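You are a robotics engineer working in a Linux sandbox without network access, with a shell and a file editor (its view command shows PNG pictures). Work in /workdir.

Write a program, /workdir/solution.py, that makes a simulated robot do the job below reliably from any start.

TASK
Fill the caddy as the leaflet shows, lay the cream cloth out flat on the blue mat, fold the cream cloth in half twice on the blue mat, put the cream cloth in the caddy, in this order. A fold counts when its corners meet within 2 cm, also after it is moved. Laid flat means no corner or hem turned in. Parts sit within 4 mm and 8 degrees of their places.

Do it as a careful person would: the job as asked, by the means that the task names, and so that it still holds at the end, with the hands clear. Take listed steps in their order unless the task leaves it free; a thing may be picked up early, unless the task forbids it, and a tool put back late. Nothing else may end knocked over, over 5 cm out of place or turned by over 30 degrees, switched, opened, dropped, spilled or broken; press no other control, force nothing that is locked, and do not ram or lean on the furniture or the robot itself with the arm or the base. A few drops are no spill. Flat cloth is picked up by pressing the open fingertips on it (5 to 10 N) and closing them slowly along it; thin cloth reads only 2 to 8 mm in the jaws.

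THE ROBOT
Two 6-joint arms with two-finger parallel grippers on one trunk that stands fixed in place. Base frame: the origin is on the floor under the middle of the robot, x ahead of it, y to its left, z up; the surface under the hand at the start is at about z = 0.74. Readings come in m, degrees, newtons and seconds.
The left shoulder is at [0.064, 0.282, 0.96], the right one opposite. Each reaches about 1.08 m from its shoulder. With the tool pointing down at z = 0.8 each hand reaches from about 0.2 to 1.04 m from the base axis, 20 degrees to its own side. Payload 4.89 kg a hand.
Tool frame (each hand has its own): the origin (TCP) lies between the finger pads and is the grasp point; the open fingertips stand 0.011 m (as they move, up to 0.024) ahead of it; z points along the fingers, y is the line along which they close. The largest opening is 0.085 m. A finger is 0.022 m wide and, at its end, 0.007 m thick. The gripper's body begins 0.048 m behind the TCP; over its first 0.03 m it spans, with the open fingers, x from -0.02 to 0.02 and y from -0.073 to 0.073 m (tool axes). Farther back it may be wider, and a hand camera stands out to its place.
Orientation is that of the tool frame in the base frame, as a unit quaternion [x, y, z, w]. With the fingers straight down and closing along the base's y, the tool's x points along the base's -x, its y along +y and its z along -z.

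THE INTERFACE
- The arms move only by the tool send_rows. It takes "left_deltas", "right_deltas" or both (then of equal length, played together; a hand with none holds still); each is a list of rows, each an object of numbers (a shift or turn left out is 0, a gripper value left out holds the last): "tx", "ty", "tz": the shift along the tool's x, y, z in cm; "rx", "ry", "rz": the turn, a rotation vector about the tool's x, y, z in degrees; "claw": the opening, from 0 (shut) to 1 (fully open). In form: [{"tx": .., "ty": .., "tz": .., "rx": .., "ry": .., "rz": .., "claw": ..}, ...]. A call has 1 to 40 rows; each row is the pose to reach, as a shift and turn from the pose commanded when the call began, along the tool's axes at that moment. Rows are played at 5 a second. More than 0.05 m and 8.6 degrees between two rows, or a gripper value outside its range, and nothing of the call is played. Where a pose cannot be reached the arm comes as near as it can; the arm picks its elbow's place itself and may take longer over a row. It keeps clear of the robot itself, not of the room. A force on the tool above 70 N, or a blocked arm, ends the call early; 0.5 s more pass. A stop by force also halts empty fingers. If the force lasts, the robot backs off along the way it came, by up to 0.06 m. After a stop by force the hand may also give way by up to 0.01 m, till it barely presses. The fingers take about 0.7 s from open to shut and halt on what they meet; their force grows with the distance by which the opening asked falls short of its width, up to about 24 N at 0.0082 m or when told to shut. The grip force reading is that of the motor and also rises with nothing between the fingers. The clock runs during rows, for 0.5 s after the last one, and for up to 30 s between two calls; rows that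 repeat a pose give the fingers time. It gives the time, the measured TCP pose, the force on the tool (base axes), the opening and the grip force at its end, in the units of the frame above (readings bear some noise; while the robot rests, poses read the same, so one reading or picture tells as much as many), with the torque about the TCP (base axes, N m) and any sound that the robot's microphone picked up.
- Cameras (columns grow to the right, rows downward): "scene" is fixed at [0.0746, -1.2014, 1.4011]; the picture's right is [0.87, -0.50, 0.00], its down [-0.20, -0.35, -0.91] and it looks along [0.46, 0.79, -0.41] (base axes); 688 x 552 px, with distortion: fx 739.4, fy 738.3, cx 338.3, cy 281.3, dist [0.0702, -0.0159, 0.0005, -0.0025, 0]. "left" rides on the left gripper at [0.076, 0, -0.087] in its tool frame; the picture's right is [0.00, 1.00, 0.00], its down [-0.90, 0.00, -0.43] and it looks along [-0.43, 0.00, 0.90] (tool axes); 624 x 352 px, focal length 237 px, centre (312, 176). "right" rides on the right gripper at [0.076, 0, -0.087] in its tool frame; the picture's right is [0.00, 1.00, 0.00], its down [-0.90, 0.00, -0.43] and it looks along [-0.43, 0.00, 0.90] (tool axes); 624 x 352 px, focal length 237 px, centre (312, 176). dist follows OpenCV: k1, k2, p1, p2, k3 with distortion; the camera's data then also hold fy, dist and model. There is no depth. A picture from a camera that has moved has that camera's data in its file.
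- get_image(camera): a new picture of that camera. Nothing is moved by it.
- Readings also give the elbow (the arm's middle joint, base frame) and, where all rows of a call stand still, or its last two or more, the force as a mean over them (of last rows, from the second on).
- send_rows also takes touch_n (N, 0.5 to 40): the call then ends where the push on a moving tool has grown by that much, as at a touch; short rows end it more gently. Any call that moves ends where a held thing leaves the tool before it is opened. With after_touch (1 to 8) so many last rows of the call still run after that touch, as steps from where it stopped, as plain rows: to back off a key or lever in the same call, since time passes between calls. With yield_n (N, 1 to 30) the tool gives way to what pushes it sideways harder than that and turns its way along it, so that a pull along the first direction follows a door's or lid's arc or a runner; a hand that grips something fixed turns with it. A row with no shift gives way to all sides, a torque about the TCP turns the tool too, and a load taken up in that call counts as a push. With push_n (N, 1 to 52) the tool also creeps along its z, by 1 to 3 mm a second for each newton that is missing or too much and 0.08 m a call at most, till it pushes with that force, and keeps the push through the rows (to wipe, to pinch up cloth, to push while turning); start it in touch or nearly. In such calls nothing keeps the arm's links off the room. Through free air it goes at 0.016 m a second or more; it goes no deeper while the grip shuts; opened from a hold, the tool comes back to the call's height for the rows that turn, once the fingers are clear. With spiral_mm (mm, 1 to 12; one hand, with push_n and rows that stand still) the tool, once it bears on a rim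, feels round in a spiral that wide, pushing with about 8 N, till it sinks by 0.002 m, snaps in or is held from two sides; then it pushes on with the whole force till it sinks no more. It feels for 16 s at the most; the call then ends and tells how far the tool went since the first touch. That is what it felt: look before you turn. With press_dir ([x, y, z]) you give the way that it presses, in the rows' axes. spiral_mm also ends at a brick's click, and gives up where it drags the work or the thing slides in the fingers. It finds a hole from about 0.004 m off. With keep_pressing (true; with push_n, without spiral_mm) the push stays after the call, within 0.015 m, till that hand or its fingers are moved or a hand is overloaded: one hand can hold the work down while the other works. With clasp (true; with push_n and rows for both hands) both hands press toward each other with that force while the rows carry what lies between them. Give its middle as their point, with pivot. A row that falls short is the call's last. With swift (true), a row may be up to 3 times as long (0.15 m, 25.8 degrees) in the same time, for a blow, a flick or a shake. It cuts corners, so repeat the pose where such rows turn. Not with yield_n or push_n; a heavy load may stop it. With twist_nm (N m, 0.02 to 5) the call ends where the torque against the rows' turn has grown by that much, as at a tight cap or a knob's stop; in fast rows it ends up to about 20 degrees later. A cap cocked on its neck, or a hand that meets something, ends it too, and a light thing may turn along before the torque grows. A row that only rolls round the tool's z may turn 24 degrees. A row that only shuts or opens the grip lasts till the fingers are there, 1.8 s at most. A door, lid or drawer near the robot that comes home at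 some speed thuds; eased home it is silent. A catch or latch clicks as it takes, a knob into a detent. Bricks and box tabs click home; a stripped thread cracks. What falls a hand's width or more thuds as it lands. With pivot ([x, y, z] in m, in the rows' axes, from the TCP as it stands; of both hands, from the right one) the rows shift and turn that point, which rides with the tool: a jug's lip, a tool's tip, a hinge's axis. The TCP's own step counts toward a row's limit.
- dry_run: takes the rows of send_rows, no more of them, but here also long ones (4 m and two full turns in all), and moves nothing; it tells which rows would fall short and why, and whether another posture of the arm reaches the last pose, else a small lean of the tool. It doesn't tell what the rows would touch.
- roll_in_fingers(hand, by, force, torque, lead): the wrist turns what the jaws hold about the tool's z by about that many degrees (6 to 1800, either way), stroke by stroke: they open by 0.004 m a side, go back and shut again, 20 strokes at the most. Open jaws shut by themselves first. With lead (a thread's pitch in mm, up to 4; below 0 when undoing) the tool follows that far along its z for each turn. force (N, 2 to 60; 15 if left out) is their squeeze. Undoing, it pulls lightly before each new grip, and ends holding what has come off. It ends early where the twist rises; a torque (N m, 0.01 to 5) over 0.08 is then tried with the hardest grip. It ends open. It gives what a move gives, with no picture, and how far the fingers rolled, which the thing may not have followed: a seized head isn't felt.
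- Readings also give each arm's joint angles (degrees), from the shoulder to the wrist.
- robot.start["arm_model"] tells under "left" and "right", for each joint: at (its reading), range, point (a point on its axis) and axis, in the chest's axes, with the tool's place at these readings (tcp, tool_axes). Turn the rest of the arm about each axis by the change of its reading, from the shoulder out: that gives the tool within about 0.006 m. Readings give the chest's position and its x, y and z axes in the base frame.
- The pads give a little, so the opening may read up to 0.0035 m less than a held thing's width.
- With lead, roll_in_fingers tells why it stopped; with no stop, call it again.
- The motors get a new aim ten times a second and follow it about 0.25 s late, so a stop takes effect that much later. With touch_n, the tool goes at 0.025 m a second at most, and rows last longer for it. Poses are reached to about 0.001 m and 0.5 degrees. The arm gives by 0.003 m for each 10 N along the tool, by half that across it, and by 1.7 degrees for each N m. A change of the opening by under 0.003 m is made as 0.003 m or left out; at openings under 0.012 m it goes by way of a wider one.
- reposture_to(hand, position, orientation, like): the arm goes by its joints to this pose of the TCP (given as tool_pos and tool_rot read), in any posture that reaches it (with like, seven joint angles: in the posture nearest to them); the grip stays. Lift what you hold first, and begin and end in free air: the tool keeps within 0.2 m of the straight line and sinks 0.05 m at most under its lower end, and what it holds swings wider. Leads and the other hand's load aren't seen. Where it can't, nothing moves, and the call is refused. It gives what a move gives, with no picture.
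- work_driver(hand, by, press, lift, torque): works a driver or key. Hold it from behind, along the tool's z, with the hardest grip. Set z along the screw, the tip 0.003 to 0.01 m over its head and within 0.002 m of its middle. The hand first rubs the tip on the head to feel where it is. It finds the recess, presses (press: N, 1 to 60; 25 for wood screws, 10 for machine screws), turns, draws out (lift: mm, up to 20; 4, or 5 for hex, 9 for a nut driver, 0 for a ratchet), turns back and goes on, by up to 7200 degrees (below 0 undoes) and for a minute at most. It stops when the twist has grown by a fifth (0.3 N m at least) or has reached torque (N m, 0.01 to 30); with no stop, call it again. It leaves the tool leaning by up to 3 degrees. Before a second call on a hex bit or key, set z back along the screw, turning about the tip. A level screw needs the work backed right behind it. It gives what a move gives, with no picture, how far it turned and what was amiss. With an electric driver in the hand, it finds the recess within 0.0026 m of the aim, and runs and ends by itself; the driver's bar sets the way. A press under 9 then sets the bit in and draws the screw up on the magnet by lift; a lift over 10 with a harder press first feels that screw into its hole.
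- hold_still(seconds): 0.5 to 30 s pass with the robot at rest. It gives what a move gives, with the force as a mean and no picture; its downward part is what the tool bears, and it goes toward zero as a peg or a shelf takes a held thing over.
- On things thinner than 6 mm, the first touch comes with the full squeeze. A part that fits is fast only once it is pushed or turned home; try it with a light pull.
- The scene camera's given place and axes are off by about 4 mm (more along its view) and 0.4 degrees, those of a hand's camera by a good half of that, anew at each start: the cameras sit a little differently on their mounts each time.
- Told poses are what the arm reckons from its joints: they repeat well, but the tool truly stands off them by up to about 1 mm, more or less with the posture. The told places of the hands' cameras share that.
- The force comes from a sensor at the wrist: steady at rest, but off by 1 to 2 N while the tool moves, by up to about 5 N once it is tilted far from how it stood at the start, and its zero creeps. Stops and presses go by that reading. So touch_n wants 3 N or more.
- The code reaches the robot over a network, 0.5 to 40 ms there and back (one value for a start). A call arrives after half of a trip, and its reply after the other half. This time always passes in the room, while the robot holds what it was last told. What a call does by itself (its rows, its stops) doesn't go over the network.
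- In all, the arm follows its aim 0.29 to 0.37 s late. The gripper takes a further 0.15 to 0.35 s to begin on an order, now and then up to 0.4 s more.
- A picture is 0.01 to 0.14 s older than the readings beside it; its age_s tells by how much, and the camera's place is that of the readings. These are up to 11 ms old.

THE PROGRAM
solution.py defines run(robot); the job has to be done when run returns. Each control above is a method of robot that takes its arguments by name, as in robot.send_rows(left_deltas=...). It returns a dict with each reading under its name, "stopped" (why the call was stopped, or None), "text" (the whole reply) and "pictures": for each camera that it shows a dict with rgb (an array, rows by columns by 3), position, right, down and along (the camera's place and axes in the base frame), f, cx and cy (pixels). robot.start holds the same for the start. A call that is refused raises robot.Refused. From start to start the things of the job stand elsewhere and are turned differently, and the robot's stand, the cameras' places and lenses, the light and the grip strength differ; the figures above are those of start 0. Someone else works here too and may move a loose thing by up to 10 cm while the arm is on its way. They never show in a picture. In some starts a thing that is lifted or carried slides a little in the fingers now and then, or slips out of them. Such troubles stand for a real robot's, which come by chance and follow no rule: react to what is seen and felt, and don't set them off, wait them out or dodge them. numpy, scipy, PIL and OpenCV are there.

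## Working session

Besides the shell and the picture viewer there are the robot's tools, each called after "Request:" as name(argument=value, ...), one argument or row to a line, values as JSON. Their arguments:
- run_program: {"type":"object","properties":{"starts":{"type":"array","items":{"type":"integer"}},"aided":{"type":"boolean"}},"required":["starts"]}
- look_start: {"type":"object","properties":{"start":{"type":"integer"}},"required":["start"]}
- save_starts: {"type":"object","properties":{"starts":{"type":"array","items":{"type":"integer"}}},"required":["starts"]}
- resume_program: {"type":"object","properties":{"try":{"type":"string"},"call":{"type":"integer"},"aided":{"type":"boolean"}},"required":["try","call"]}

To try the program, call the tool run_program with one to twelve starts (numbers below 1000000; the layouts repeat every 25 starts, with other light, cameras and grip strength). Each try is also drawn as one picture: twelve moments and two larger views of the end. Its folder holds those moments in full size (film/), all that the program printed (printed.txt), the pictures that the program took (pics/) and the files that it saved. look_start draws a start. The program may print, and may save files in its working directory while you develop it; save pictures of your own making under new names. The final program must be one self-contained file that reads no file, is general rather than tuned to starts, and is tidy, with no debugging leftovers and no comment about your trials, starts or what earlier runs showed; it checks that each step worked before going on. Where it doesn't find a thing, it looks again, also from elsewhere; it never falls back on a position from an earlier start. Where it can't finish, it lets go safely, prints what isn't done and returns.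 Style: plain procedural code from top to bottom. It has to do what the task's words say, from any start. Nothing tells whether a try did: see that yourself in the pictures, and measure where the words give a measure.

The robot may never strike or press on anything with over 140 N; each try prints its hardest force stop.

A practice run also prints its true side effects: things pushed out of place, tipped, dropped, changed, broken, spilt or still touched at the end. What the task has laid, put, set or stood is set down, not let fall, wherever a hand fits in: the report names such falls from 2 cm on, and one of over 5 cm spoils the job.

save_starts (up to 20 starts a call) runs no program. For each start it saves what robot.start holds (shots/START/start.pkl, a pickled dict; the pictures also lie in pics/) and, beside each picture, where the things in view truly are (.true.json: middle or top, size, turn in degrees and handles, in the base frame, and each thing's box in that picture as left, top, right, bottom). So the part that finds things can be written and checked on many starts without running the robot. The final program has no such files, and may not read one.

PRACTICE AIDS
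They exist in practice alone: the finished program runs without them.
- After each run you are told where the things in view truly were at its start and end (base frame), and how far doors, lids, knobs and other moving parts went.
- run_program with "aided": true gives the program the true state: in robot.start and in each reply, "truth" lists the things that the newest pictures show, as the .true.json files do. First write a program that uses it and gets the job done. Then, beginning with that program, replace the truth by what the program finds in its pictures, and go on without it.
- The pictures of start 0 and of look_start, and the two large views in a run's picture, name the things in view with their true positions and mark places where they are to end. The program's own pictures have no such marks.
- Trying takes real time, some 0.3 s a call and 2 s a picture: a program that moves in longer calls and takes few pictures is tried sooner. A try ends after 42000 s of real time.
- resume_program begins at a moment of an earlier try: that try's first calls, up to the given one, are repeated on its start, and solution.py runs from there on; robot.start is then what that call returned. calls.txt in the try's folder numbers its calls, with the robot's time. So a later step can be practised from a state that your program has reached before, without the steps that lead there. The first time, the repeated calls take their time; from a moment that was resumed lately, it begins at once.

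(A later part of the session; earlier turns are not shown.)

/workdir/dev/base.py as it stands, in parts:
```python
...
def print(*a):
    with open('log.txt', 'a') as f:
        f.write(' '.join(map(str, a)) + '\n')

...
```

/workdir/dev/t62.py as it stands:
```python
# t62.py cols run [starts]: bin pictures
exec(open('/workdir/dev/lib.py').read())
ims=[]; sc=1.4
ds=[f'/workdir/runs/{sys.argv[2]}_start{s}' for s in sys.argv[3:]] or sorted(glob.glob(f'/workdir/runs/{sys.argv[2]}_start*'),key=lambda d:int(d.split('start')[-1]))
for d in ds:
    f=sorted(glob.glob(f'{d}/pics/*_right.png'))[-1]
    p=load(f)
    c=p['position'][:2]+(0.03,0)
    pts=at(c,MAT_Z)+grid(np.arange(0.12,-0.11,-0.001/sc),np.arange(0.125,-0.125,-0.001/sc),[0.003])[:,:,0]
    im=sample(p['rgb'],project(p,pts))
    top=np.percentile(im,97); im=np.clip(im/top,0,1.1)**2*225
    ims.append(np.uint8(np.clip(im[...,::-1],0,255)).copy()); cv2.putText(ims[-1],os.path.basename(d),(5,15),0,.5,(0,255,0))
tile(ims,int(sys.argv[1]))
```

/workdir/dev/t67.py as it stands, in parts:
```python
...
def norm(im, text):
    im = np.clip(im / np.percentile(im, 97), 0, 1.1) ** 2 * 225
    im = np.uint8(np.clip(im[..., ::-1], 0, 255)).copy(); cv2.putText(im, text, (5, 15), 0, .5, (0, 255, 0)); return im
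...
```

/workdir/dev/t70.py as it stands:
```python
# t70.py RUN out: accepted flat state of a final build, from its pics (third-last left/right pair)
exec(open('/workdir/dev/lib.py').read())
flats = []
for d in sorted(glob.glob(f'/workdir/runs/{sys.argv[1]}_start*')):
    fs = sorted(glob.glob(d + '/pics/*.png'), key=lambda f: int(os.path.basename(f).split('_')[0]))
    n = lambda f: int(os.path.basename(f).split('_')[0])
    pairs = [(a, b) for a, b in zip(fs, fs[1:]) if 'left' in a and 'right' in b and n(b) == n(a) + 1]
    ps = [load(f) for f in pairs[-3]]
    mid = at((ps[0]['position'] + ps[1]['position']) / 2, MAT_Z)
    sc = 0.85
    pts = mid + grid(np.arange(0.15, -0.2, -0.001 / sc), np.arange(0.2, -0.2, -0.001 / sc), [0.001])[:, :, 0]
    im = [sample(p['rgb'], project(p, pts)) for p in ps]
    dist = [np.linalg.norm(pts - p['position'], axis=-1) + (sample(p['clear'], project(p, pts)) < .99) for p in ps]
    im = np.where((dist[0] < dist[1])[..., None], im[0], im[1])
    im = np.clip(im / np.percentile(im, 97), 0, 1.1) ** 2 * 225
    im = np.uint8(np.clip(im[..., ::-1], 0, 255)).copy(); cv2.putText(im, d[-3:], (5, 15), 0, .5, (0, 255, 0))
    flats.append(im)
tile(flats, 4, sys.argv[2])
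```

Request:
run_program(
  starts=[574,575,577,578,581,583,587,598,599,600,608,623],
)

```text
start 574: the program ran to its end; ended at 463 s after 227 calls; force stops 0; side effects: none; picture: runs/119_start574/film.png
truly, at the start (base frame, m): blue starch bottle middle [0.932, 0.24, 0.803], turned 47.0 degrees; yellow stain stick middle [0.76, 0.444, 0.786], turned -107.0 degrees; round clothes brush middle [0.804, 0.33, 0.793], turned 12.0 degrees; green lint roll middle [0.706, 0.348, 0.79], turned 78.0 degrees; orange stopper middle [0.713, 0.207, 0.752], turned 122.0 degrees; cream cloth middle [0.515, 0.294, 0.738], its own corners [[0.396, 0.469, 0.701], [0.395, 0.129, 0.704], [0.651, 0.123, 0.745], [0.648, 0.465, 0.741]], 95% lying open; blue mat top [0.625, -0.055, 0.744], turned -90.0 degrees; caddy top [0.573, -0.425, 0.744], turned -90.0 degrees; caddy middle [0.61, -0.425, 0.772], turned -90.0 degrees; leaflet middle [0.95, -0.187, 0.873], turned -85.0 degrees
truly, at the end (base frame, m): blue starch bottle middle [0.717, -0.332, 0.808], turned 92.0 degrees; yellow stain stick middle [0.718, -0.391, 0.791], turned -63.0 degrees; round clothes brush middle [0.718, -0.452, 0.798], turned 58.0 degrees; green lint roll middle [0.721, -0.516, 0.795], turned 126.0 degrees; orange stopper middle [0.72, -0.515, 0.843], turned 167.0 degrees; cream cloth middle [0.579, -0.425, 0.749], its own corners [[0.554, -0.529, 0.746], [0.56, -0.525, 0.747], [0.553, -0.522, 0.746], [0.554, -0.519, 0.747]], 26% lying open; blue mat top [0.625, -0.055, 0.744], turned -90.0 degrees; caddy top [0.573, -0.425, 0.744], turned -90.0 degrees; caddy middle [0.61, -0.425, 0.772], turned -90.0 degrees; leaflet middle [0.95, -0.187, 0.873], turned -85.0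 degrees
Done.

start 575: the program ran to its end; ended at 476 s after 228 calls; force stops 0; side effects: none; picture: runs/119_start575/film.png
truly, at the start (base frame, m): blue starch bottle middle [0.763, 0.145, 0.803], turned -95.0 degrees; yellow stain stick middle [0.696, 0.334, 0.787], turned -57.0 degrees; round clothes brush middle [0.938, 0.296, 0.793], turned -40.0 degrees; green lint roll middle [0.872, 0.211, 0.79], turned 38.0 degrees; orange stopper middle [0.758, 0.224, 0.752], turned -1.0 degrees; cream cloth middle [0.574, 0.237, 0.74], its own corners [[0.449, 0.427, 0.741], [0.446, 0.09, 0.697], [0.691, 0.053, 0.745], [0.725, 0.392, 0.741]], 99% lying open; blue mat top [0.675, -0.105, 0.744], turned -90.0 degrees; caddy top [0.623, -0.475, 0.744], turned -90.0 degrees; caddy middle [0.66, -0.475, 0.772], turned -90.0 degrees
truly, at the end (base frame, m): blue starch bottle middle [0.767, -0.381, 0.808], turned -50.0 degrees; yellow stain stick middle [0.768, -0.44, 0.791], turned -12.0 degrees; round clothes brush middle [0.768, -0.502, 0.798], turned 5.0 degrees; green lint roll middle [0.771, -0.566, 0.795], turned 84.0 degrees; orange stopper middle [0.77, -0.566, 0.843], turned 44.0 degrees; cream cloth middle [0.627, -0.472, 0.749], its own corners [[0.609, -0.578, 0.746], [0.616, -0.573, 0.748], [0.612, -0.571, 0.746], [0.607, -0.571, 0.746]], 26% lying open; blue mat top [0.675, -0.105, 0.744], turned -90.0 degrees; caddy top [0.623, -0.475, 0.744], turned -90.0 degrees; caddy middle [0.66, -0.475, 0.772], turned -90.0 degrees
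Done.

start 577: the program ran to its end; ended at 495 s after 237 calls; force stops 0; side effects: none; picture: runs/119_start577/film.png
truly, at the start (base frame, m): blue starch bottle middle [0.777, 0.313, 0.803], turned -34.0 degrees; yellow stain stick middle [0.881, 0.375, 0.786], turned 103.0 degrees; round clothes brush middle [0.865, 0.235, 0.793], turned -140.0 degrees; green lint roll middle [1.036, 0.256, 0.79], turned 7.0 degrees; orange stopper middle [0.704, 0.453, 0.752], turned 163.0 degrees; cream cloth middle [0.638, 0.274, 0.752], its own corners [[0.55, 0.393, 0.743], [0.557, 0.166, 0.741], [0.689, 0.156, 0.741], [0.715, 0.388, 0.741]], 41% lying open; blue mat top [0.725, -0.055, 0.744], turned -90.0 degrees; caddy top [0.673, -0.425, 0.744], turned -90.0 degrees; caddy middle [0.71, -0.425, 0.772], turned -90.0 degrees; leaflet middle [1.06, -0.077, 0.873], turned -89.0 degrees
truly, at the end (base frame, m): blue starch bottle middle [0.818, -0.332, 0.808], turned 10.0 degrees; yellow stain stick middle [0.818, -0.39, 0.791], turned 148.0 degrees; round clothes brush middle [0.818, -0.452, 0.798], turned -96.0 degrees; green lint roll middle [0.821, -0.516, 0.795], turned 54.0 degrees; orange stopper middle [0.82, -0.517, 0.843], turned -153.0 degrees; cream cloth middle [0.681, -0.421, 0.75], its own corners [[0.66, -0.522, 0.748], [0.665, -0.518, 0.75], [0.662, -0.522, 0.746], [0.66, -0.52, 0.746]], 26% lying open; blue mat top [0.725, -0.055, 0.744], turned -90.0 degrees; caddy top [0.673, -0.425, 0.744], turned -90.0 degrees; caddy middle [0.71, -0.425, 0.772], turned -90.0 degrees
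Done.

start 578: the program ran to its end; ended at 644 s after 330 calls; force stops 0; side effects: none; picture: runs/119_start578/film.png
truly, at the start (base frame, m): blue starch bottle middle [0.954, 0.144, 0.803], turned -94.0 degrees; yellow stain stick middle [0.859, 0.247, 0.786], turned 133.0 degrees; round clothes brush middle [0.648, 0.442, 0.793], turned -176.0 degrees; green lint roll middle [0.838, 0.319, 0.79], turned -29.0 degrees; orange stopper middle [0.938, 0.276, 0.752], turned 30.0 degrees; cream cloth middle [0.638, 0.274, 0.752], its own corners [[0.55, 0.393, 0.743], [0.557, 0.166, 0.741], [0.689, 0.156, 0.741], [0.715, 0.388, 0.741]], 41% lying open; blue mat top [0.725, -0.055, 0.744], turned -90.0 degrees; caddy top [0.673, -0.425, 0.744], turned -90.0 degrees; caddy middle [0.71, -0.425, 0.772], turned -90.0 degrees
truly, at the end (base frame, m): blue starch bottle middle [0.818, -0.331, 0.808], turned -49.0 degrees; yellow stain stick middle [0.819, -0.391, 0.791], turned -177.0 degrees; round clothes brush middle [0.817, -0.452, 0.798], turned -130.0 degrees; green lint roll middle [0.821, -0.516, 0.795], turned 18.0 degrees; orange stopper middle [0.82, -0.517, 0.843], turned 76.0 degrees; cream cloth middle [0.677, -0.422, 0.749], its own corners [[0.656, -0.526, 0.747], [0.662, -0.521, 0.749], [0.662, -0.523, 0.746], [0.657, -0.522, 0.746]], 26% lying open; blue mat top [0.725, -0.055, 0.744], turned -90.0 degrees; caddy top [0.673, -0.425, 0.744], turned -90.0 degrees; caddy middle [0.71, -0.425, 0.772], turned -90.0 degrees
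Trying again: stopped in row 6 (right hand): the held thing left the tool; the commanded pose is now the measured one
Done.

start 581: the program ran to its end; ended at 484 s after 240 calls; force stops 0; side effects: none; picture: runs/119_start581/film.png
truly, at the start (base frame, m): blue starch bottle middle [1.03, 0.228, 0.803], turned 91.0 degrees; yellow stain stick middle [0.815, 0.379, 0.786], turned 153.0 degrees; round clothes brush middle [0.958, 0.242, 0.793], turned 84.0 degrees; green lint roll middle [0.954, 0.357, 0.79], turned 74.0 degrees; orange stopper middle [0.817, 0.234, 0.752], turned -113.0 degrees; cream cloth middle [0.666, 0.322, 0.739], its own corners [[0.543, 0.481, 0.688], [0.544, 0.143, 0.73], [0.819, 0.182, 0.742], [0.781, 0.501, 0.741]], 93% lying open; blue mat top [0.775, -0.055, 0.744], turned -90.0 degrees; caddy top [0.723, -0.425, 0.744], turned -90.0 degrees
truly, at the end (base frame, m): blue starch bottle middle [0.868, -0.332, 0.808], turned 135.0 degrees; yellow stain stick middle [0.868, -0.391, 0.791], turned -162.0 degrees; round clothes brush middle [0.868, -0.452, 0.798], turned 129.0 degrees; green lint roll middle [0.871, -0.516, 0.795], turned 126.0 degrees; orange stopper middle [0.871, -0.517, 0.843], turned -65.0 degrees; cream cloth middle [0.73, -0.419, 0.749], its own corners [[0.708, -0.524, 0.746], [0.714, -0.52, 0.748], [0.709, -0.521, 0.746], [0.7, -0.513, 0.746]], 27% lying open; blue mat top [0.775, -0.055, 0.744], turned -90.0 degrees; caddy top [0.723, -0.425, 0.744], turned -90.0 degrees; caddy middle [0.76, -0.425, 0.772], turned -90.0 degrees
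Trying again: stopped in row 18 (left hand): the held thing left the tool; the commanded pose is now the measured one
Trying again: the cloth lay on the stopper
Done.

start 583: the program ran to its end; ended at 507 s after 249 calls; force stops 0; side effects: none; picture: runs/119_start583/film.png
truly, at the start (base frame, m): blue starch bottle middle [0.69, 0.08, 0.803], turned 168.0 degrees; yellow stain stick middle [0.706, 0.294, 0.786], turned 30.0 degrees; round clothes brush middle [0.642, 0.35, 0.794], turned -88.0 degrees; green lint roll middle [0.854, 0.265, 0.79], turned 151.0 degrees; orange stopper middle [0.759, 0.211, 0.752], turned -45.0 degrees; cream cloth middle [0.52, 0.176, 0.739], its own corners [[0.393, 0.337, 0.694], [0.394, -0.002, 0.732], [0.672, 0.019, 0.745], [0.637, 0.354, 0.74]], 98% lying open; blue mat top [0.625, -0.155, 0.744], turned -90.0 degrees; caddy top [0.573, -0.525, 0.744], turned -90.0 degrees; caddy middle [0.61, -0.525, 0.772], turned -90.0 degrees; leaflet middle [0.953, -0.189, 0.873], turned -94.0 degrees
truly, at the end (base frame, m): blue starch bottle middle [0.717, -0.431, 0.808], turned -147.0 degrees; yellow stain stick middle [0.717, -0.49, 0.791], turned 76.0 degrees; round clothes brush middle [0.718, -0.552, 0.798], turned -38.0 degrees; green lint roll middle [0.721, -0.616, 0.795], turned -151.0 degrees; orange stopper middle [0.721, -0.617, 0.843], turned -1.0 degrees; cream cloth middle [0.579, -0.523, 0.749], its own corners [[0.561, -0.629, 0.752], [0.563, -0.623, 0.758], [0.562, -0.622, 0.752], [0.559, -0.62, 0.751]], 26% lying open; blue mat top [0.625, -0.155, 0.744], turned -90.0 degrees; caddy top [0.573, -0.525, 0.744], turned -90.0 degrees; caddy middle [0.61, -0.525, 0.772],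 turned -90.0 degrees
Trying again: stopped in row 9 (right hand): the held thing left the tool; the commanded pose is now the measured one
Trying again: stopped in row 12 (right hand): the held thing left the tool; the commanded pose is now the measured one
Done.

start 587: the program ran to its end; ended at 563 s after 310 calls; force stops 0; side effects: none; picture: runs/119_start587/film.png
truly, at the start (base frame, m): blue starch bottle middle [0.741, 0.278, 0.803], turned -4.0 degrees; yellow stain stick middle [0.724, 0.197, 0.786], turned -21.0 degrees; round clothes brush middle [0.916, 0.401, 0.793], turned -78.0 degrees; green lint roll middle [0.827, 0.376, 0.79], turned -71.0 degrees; cream cloth middle [0.569, 0.336, 0.741], its own corners [[0.445, 0.515, 0.716], [0.442, 0.177, 0.707], [0.702, 0.164, 0.741], [0.695, 0.502, 0.741]], 94% lying open; blue mat top [0.675, -0.055, 0.744], turned -90.0 degrees; caddy top [0.623, -0.425, 0.744], turned -90.0 degrees; caddy middle [0.66, -0.425, 0.772], turned -90.0 degrees
truly, at the end (base frame, m): blue starch bottle middle [0.769, -0.332, 0.808], turned 42.0 degrees; yellow stain stick middle [0.768, -0.39, 0.791], turned 24.0 degrees; round clothes brush middle [0.768, -0.452, 0.798], turned -34.0 degrees; green lint roll middle [0.771, -0.516, 0.795], turned -23.0 degrees; orange stopper middle [0.771, -0.516, 0.843], turned 27.0 degrees; cream cloth middle [0.628, -0.422, 0.749], its own corners [[0.612, -0.527, 0.747], [0.619, -0.524, 0.748], [0.613, -0.521, 0.746], [0.611, -0.52, 0.746]], 26% lying open; blue mat top [0.675, -0.055, 0.744], turned -90.0 degrees; caddy top [0.623, -0.425, 0.744], turned -90.0 degrees; caddy middle [0.66, -0.425, 0.772], turned -90.0 degrees; leaflet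 middle [1.009, -0.211, 0.873], turned -101.0 degrees
Trying again: the stopper was not found
Trying again: the stopper was not found
Done.

start 598: the program ran to its end; ended at 490 s after 235 calls; force stops 0; side effects: none; picture: runs/119_start598/film.png
truly, at the start (base frame, m): blue starch bottle middle [0.879, 0.109, 0.803], turned -104.0 degrees; yellow stain stick middle [0.759, 0.112, 0.786], turned -170.0 degrees; round clothes brush middle [0.841, 0.229, 0.793], turned -68.0 degrees; green lint roll middle [0.761, 0.268, 0.79], turned -176.0 degrees; orange stopper middle [0.775, 0.203, 0.752], turned -92.0 degrees; cream cloth middle [0.564, 0.19, 0.738], its own corners [[0.446, 0.36, 0.695], [0.443, 0.02, 0.711], [0.706, 0.024, 0.745], [0.69, 0.365, 0.741]], 95% lying open; blue mat top [0.675, -0.155, 0.744], turned -90.0 degrees; caddy top [0.623, -0.525, 0.744], turned -90.0 degrees; leaflet middle [0.978, -0.303, 0.873], turned -100.0 degrees; caddy middle [0.66, -0.525, 0.772], turned -90.0 degrees
truly, at the end (base frame, m): blue starch bottle middle [0.768, -0.43, 0.808], turned -59.0 degrees; yellow stain stick middle [0.769, -0.491, 0.791], turned -125.0 degrees; round clothes brush middle [0.768, -0.552, 0.798], turned -23.0 degrees; green lint roll middle [0.771, -0.616, 0.795], turned -126.0 degrees; orange stopper middle [0.77, -0.617, 0.843], turned -50.0 degrees; cream cloth middle [0.629, -0.525, 0.749], its own corners [[0.609, -0.631, 0.75], [0.614, -0.625, 0.758], [0.612, -0.624, 0.751], [0.606, -0.624, 0.749]], 27% lying open; blue mat top [0.675, -0.155, 0.744], turned -90.0 degrees; caddy top [0.623, -0.525, 0.744], turned -90.0 degrees; caddy middle [0.66, -0.525, 0.772], turned -90.0 degrees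; leaflet middle [0.978, -0.303, 0.873], turned -100.0 degrees
Trying again: the stopper is not in the fingers
Done.

start 599: the program ran to its end; ended at 539 s after 265 calls; force stops 0; side effects: none; picture: runs/119_start599/film.png
truly, at the start (base frame, m): blue starch bottle middle [0.932, 0.24, 0.803], turned 47.0 degrees; yellow stain stick middle [0.76, 0.444, 0.786], turned -107.0 degrees; round clothes brush middle [0.804, 0.33, 0.793], turned 12.0 degrees; green lint roll middle [0.706, 0.348, 0.79], turned 78.0 degrees; orange stopper middle [0.713, 0.207, 0.752], turned 122.0 degrees; cream cloth middle [0.515, 0.294, 0.738], its own corners [[0.396, 0.469, 0.701], [0.395, 0.129, 0.704], [0.651, 0.123, 0.745], [0.648, 0.465, 0.741]], 95% lying open; blue mat top [0.625, -0.055, 0.744], turned -90.0 degrees; caddy top [0.573, -0.425, 0.744], turned -90.0 degrees; caddy middle [0.61, -0.425, 0.772], turned -90.0 degrees; leaflet middle [0.95, -0.187, 0.873], turned -85.0 degrees
truly, at the end (base frame, m): blue starch bottle middle [0.717, -0.331, 0.808], turned 92.0 degrees; yellow stain stick middle [0.719, -0.39, 0.791], turned -62.0 degrees; round clothes brush middle [0.718, -0.452, 0.798], turned 57.0 degrees; green lint roll middle [0.721, -0.516, 0.795], turned 126.0 degrees; orange stopper middle [0.72, -0.517, 0.843], turned 166.0 degrees; cream cloth middle [0.576, -0.423, 0.749], its own corners [[0.552, -0.527, 0.746], [0.562, -0.522, 0.749], [0.551, -0.521, 0.746], [0.546, -0.52, 0.746]], 27% lying open; blue mat top [0.625, -0.055, 0.744], turned -90.0 degrees; caddy top [0.573, -0.425, 0.744], turned -90.0 degrees; caddy middle [0.61, -0.425, 0.772], turned -90.0 degrees; leaflet middle [0.95, -0.187, 0.873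], turned -85.0 degrees
Trying again: the stopper is not in the fingers
Done.

start 600: the program ran to its end; ended at 461 s after 227 calls; force stops 0; side effects: none; picture: runs/119_start600/film.png
truly, at the start (base frame, m): blue starch bottle middle [0.763, 0.145, 0.803], turned -95.0 degrees; yellow stain stick middle [0.696, 0.335, 0.787], turned -57.0 degrees; round clothes brush middle [0.938, 0.297, 0.793], turned -40.0 degrees; green lint roll middle [0.872, 0.212, 0.79], turned 38.0 degrees; orange stopper middle [0.758, 0.225, 0.752], turned -1.0 degrees; cream cloth middle [0.574, 0.237, 0.74], its own corners [[0.449, 0.428, 0.741], [0.446, 0.09, 0.697], [0.691, 0.053, 0.745], [0.725, 0.392, 0.741]], 99% lying open; blue mat top [0.675, -0.105, 0.744], turned -90.0 degrees; caddy top [0.623, -0.475, 0.744], turned -90.0 degrees; caddy middle [0.66, -0.475, 0.772], turned -90.0 degrees
truly, at the end (base frame, m): blue starch bottle middle [0.769, -0.381, 0.808], turned -49.0 degrees; yellow stain stick middle [0.769, -0.44, 0.791], turned -12.0 degrees; round clothes brush middle [0.768, -0.501, 0.798], turned 5.0 degrees; green lint roll middle [0.772, -0.565, 0.795], turned 89.0 degrees; orange stopper middle [0.771, -0.566, 0.843], turned 44.0 degrees; cream cloth middle [0.624, -0.475, 0.749], its own corners [[0.606, -0.58, 0.747], [0.614, -0.576, 0.748], [0.608, -0.573, 0.746], [0.606, -0.573, 0.747]], 26% lying open; blue mat top [0.675, -0.105, 0.744], turned -90.0 degrees; caddy top [0.623, -0.475, 0.744], turned -90.0 degrees; caddy middle [0.66, -0.475, 0.772], turned -90.0 degrees
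Done.

start 608: the program ran to its end; ended at 452 s after 221 calls; force stops 0; side effects: none; picture: runs/119_start608/film.png
truly, at the start (base frame, m): blue starch bottle middle [0.69, 0.08, 0.803], turned 168.0 degrees; yellow stain stick middle [0.706, 0.294, 0.786], turned 30.0 degrees; round clothes brush middle [0.642, 0.35, 0.794], turned -88.0 degrees; green lint roll middle [0.854, 0.265, 0.79], turned 151.0 degrees; orange stopper middle [0.759, 0.211, 0.752], turned -45.0 degrees; cream cloth middle [0.52, 0.176, 0.739], its own corners [[0.393, 0.337, 0.694], [0.394, -0.002, 0.732], [0.672, 0.019, 0.745], [0.637, 0.354, 0.74]], 98% lying open; blue mat top [0.625, -0.155, 0.744], turned -90.0 degrees; caddy top [0.573, -0.525, 0.744], turned -90.0 degrees; leaflet middle [0.953, -0.189, 0.873], turned -94.0 degrees; caddy middle [0.61, -0.525, 0.772], turned -90.0 degrees
truly, at the end (base frame, m): blue starch bottle middle [0.718, -0.431, 0.808], turned -147.0 degrees; yellow stain stick middle [0.718, -0.491, 0.791], turned 74.0 degrees; round clothes brush middle [0.718, -0.552, 0.798], turned -43.0 degrees; green lint roll middle [0.721, -0.616, 0.795], turned -162.0 degrees; orange stopper middle [0.722, -0.616, 0.843], turned -2.0 degrees; cream cloth middle [0.579, -0.521, 0.748], its own corners [[0.561, -0.627, 0.747], [0.568, -0.621, 0.748], [0.561, -0.622, 0.746], [0.558, -0.62, 0.746]], 27% lying open; blue mat top [0.625, -0.155, 0.744], turned -90.0 degrees; caddy top [0.573, -0.525, 0.744], turned -90.0 degrees; caddy middle [0.61, -0.525, 0.772], turned -90.0 degrees
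Done.

start 623: the program ran to its end; ended at 468 s after 235 calls; force stops 0; side effects: none; picture: runs/119_start623/film.png
truly, at the start (base frame, m): blue starch bottle middle [0.879, 0.109, 0.803], turned -104.0 degrees; yellow stain stick middle [0.759, 0.112, 0.786], turned -170.0 degrees; round clothes brush middle [0.841, 0.229, 0.793], turned -68.0 degrees; green lint roll middle [0.761, 0.268, 0.79], turned -176.0 degrees; orange stopper middle [0.775, 0.203, 0.752], turned -92.0 degrees; cream cloth middle [0.564, 0.19, 0.738], its own corners [[0.446, 0.36, 0.695], [0.443, 0.02, 0.711], [0.706, 0.024, 0.745], [0.69, 0.365, 0.741]], 95% lying open; blue mat top [0.675, -0.155, 0.744], turned -90.0 degrees; caddy top [0.623, -0.525, 0.744], turned -90.0 degrees; caddy middle [0.66, -0.525, 0.772], turned -90.0 degrees; leaflet middle [0.978, -0.303, 0.873], turned -100.0 degrees
truly, at the end (base frame, m): blue starch bottle middle [0.768, -0.432, 0.808], turned -60.0 degrees; yellow stain stick middle [0.768, -0.49, 0.791], turned -126.0 degrees; round clothes brush middle [0.768, -0.552, 0.798], turned -23.0 degrees; green lint roll middle [0.771, -0.616, 0.795], turned -126.0 degrees; orange stopper middle [0.77, -0.616, 0.843], turned -46.0 degrees; cream cloth middle [0.629, -0.523, 0.748], its own corners [[0.6, -0.63, 0.747], [0.613, -0.625, 0.749], [0.611, -0.619, 0.746], [0.61, -0.622, 0.747]], 27% lying open; blue mat top [0.675, -0.155, 0.744], turned -90.0 degrees; caddy top [0.623, -0.525, 0.744], turned -90.0 degrees; caddy middle [0.66, -0.525, 0.772], turned -90.0 degrees; leaflet middle [0.978, -0.303, 0.873], turned -100.0 degrees
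Trying again: stopped in row 5 (left hand): the held thing left the tool; the commanded pose is now the measured one
Done.
```

```bash
cd /workdir && python3 - <<'E'
import numpy as np
C={574:[[0.554, -0.529, 0.746], [0.56, -0.525, 0.747], [0.553, -0.522, 0.746], [0.554, -0.519, 0.747]],
575:[[0.609, -0.578, 0.746], [0.616, -0.573, 0.748], [0.612, -0.571, 0.746], [0.607, -0.571, 0.746]],
577:[[0.66, -0.522, 0.748], [0.665, -0.518, 0.75], [0.662, -0.522, 0.746], [0.66, -0.52, 0.746]],
578:[[0.656, -0.526, 0.747], [0.662, -0.521, 0.749], [0.662, -0.523, 0.746], [0.657, -0.522, 0.746]],
581:[[0.708, -0.524, 0.746], [0.714, -0.52, 0.748], [0.709, -0.521, 0.746], [0.7, -0.513, 0.746]],
583:[[0.561, -0.629, 0.752], [0.563, -0.623, 0.758], [0.562, -0.622, 0.752], [0.559, -0.62, 0.751]],
587:[[0.612, -0.527, 0.747], [0.619, -0.524, 0.748], [0.613, -0.521, 0.746], [0.611, -0.52, 0.746]],
598:[[0.609, -0.631, 0.75], [0.614, -0.625, 0.758], [0.612, -0.624, 0.751], [0.606, -0.624, 0.749]],
599:[[0.552, -0.527, 0.746], [0.562, -0.522, 0.749], [0.551, -0.521, 0.746], [0.546, -0.52, 0.746]],
600:[[0.606, -0.58, 0.747], [0.614, -0.576, 0.748], [0.608, -0.573, 0.746], [0.606, -0.573, 0.747]],
608:[[0.561, -0.627, 0.747], [0.568, -0.621, 0.748], [0.561, -0.622, 0.746], [0.558, -0.62, 0.746]],
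623:[[0.6, -0.63, 0.747], [0.613, -0.625, 0.749], [0.611, -0.619, 0.746], [0.61, -0.622, 0.747]]}
print({k: round(float(1e3*np.linalg.norm(np.array(c)[:,None]-np.array(c)[None],axis=-1).max()),1) for k,c in C.items()})
E
python3 dev/t62.py 4 119; python3 dev/t70.py 119 view/b.png
for pat in "left the tool" "stopper is not in the fingers" "no longer there" ; do echo "$pat: $(grep -l "$pat" runs/11[679]_start*/printed.txt | sed 's/.*start//; s/\/.*//' | tr '\n' ' ')"; done
cat runs/11[679]_start*/printed.txt | sed -E 's/row [0-9]+/row N/' | sort | uniq -c
cmp solution.py runs/119_start574/solution.py && echo same
```

```text
{574: 10.0, 575: 9.4, 577: 6.7, 578: 8.1, 581: 15.8, 583: 9.3, 587: 9.2, 598: 12.1, 599: 16.4, 600: 9.0, 608: 10.2, 623: 15.6}
left the tool: 534 537 553 568 572 578 581 583 623 
stopper is not in the fingers: 528 534 552 560 563 598 599 
no longer there: 572 
     36 Done.
      6 Trying again: stopped in row N (left hand): the held thing left the tool; the commanded pose is now the measured one
      7 Trying again: stopped in row N (right hand): the held thing left the tool; the commanded pose is now the measured one
      2 Trying again: the cloth lay on the stopper
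      1 Trying again: the lint roll is no longer there
      7 Trying again: the stopper is not in the fingers
      4 Trying again: the stopper was not found
same
```

View /workdir/view/a.png

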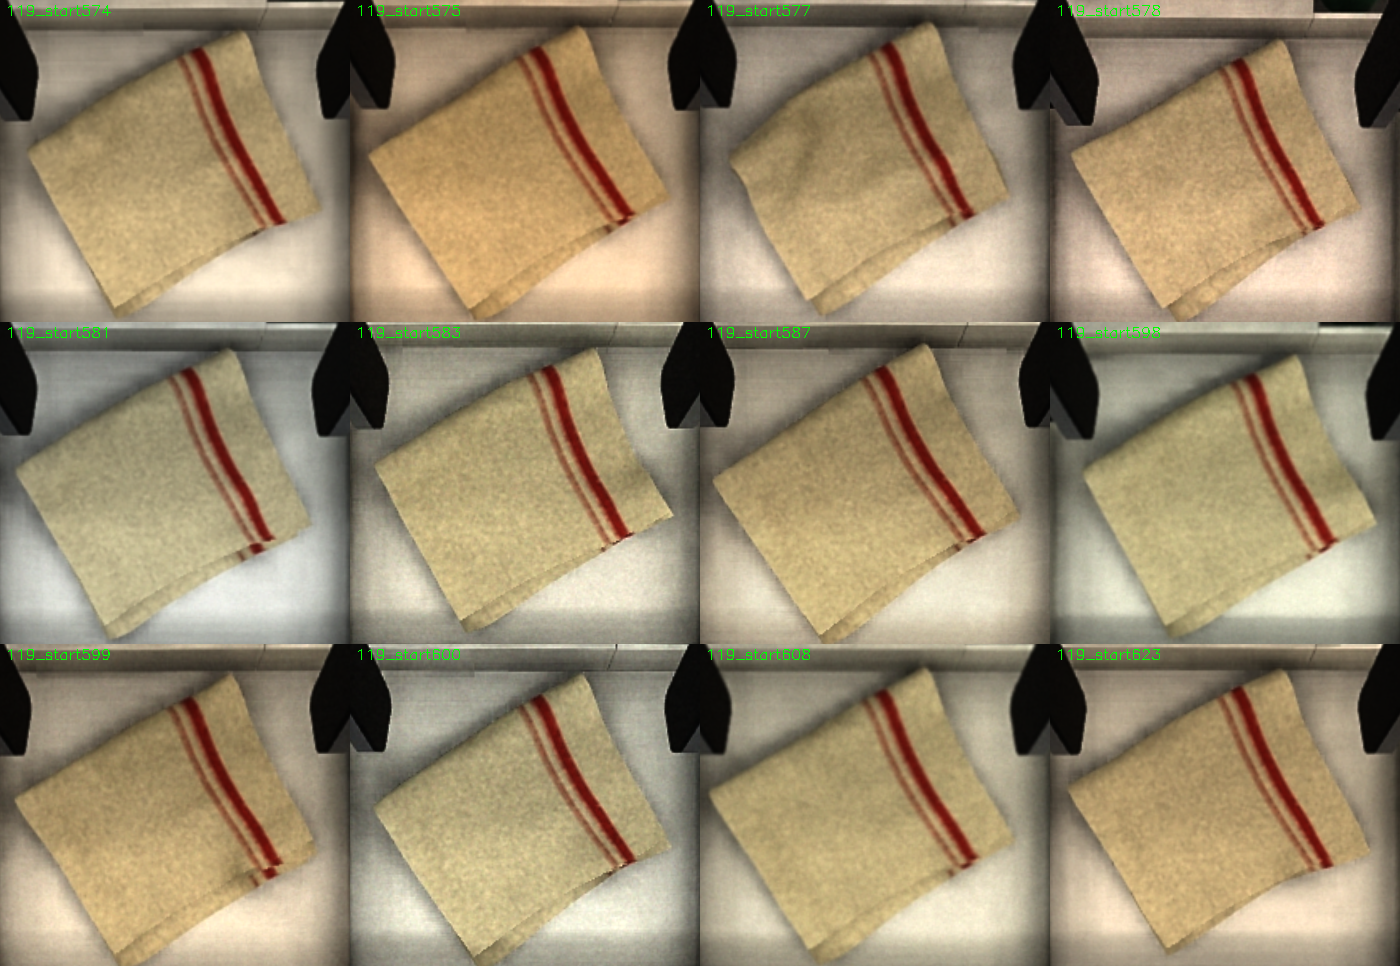

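View /workdir/view/b.png

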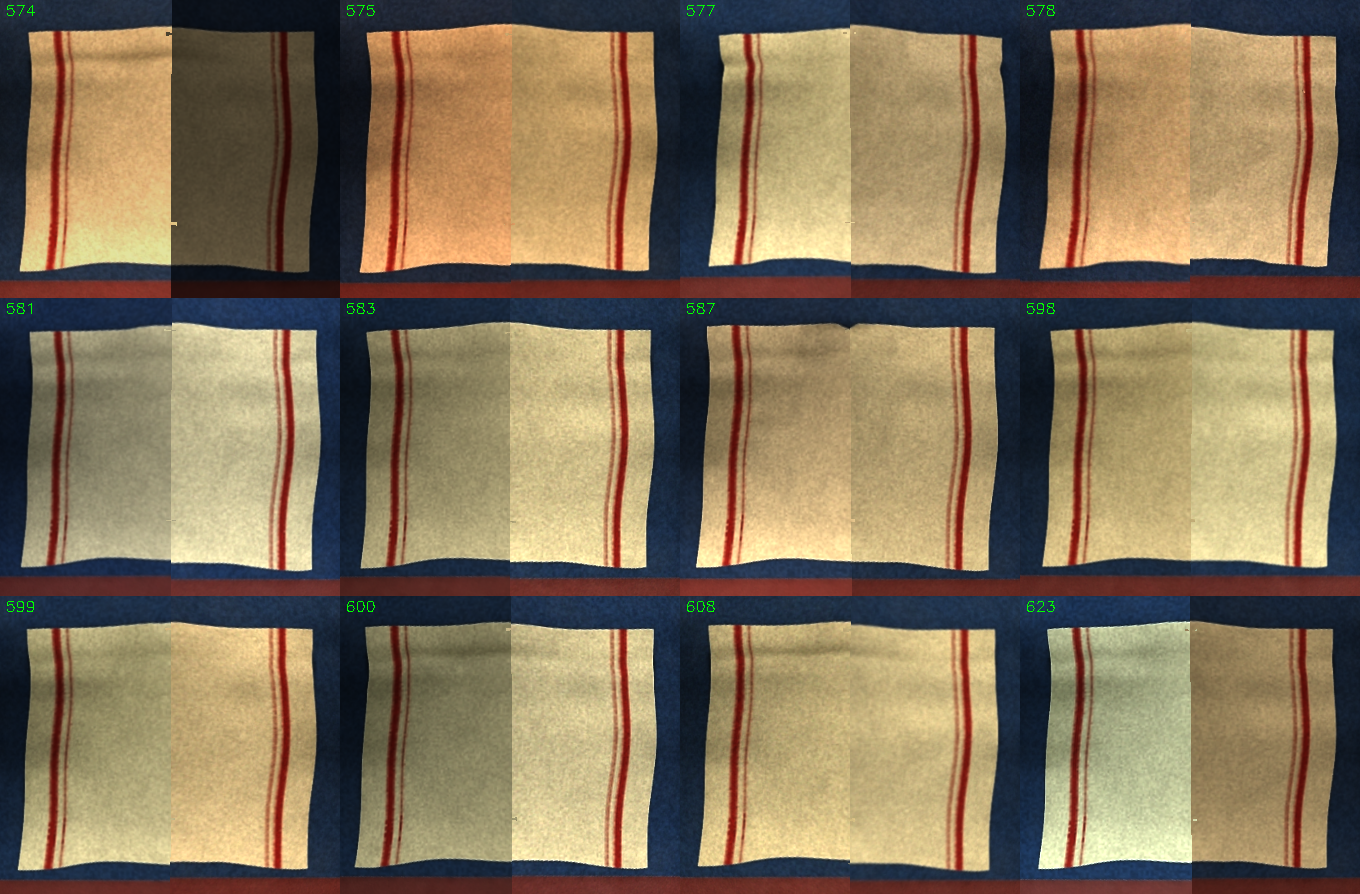

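View /workdir/runs/119_start578/film.png

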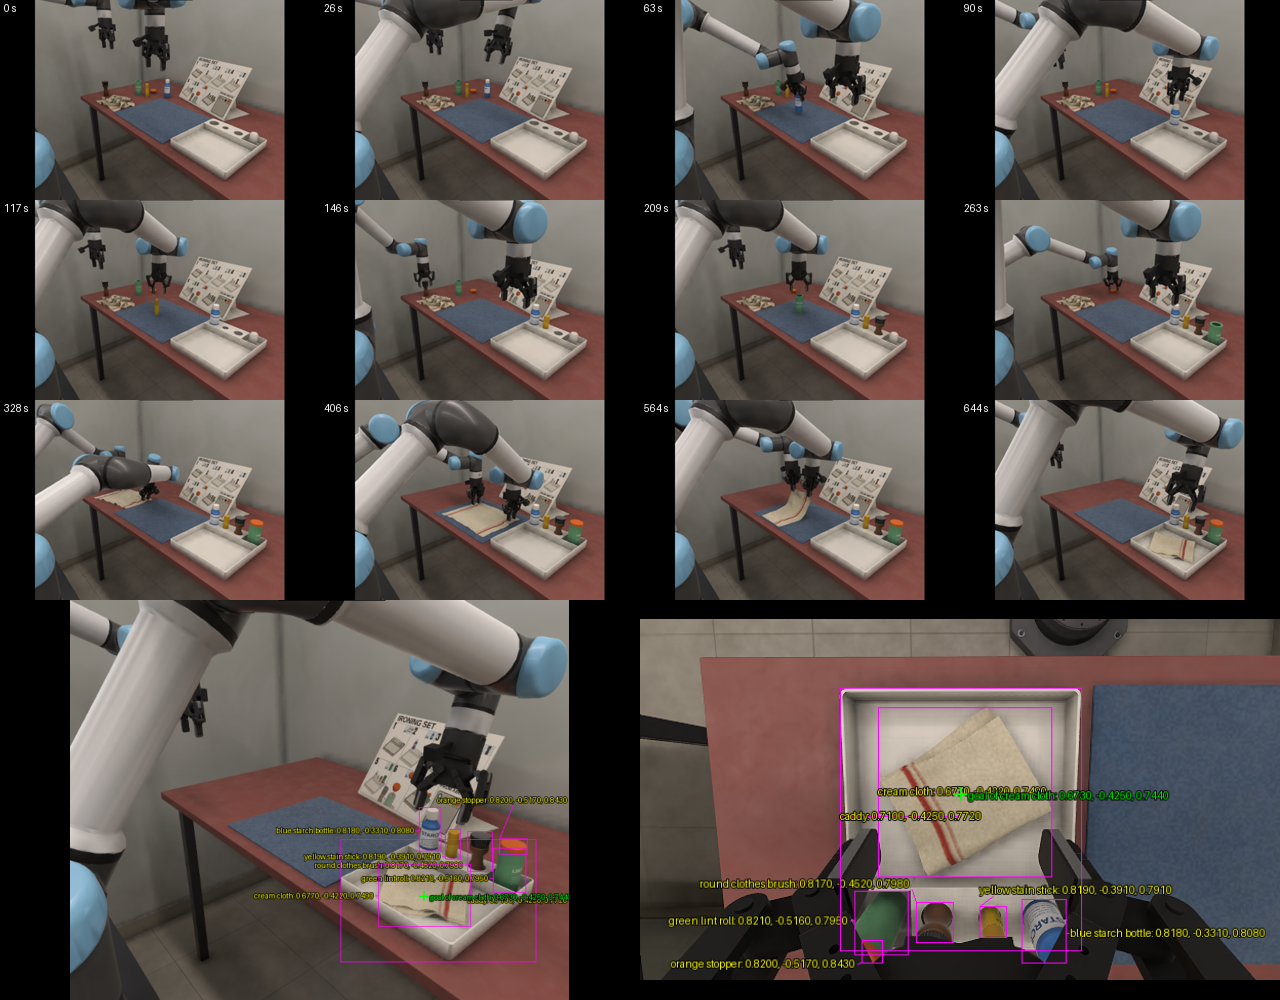

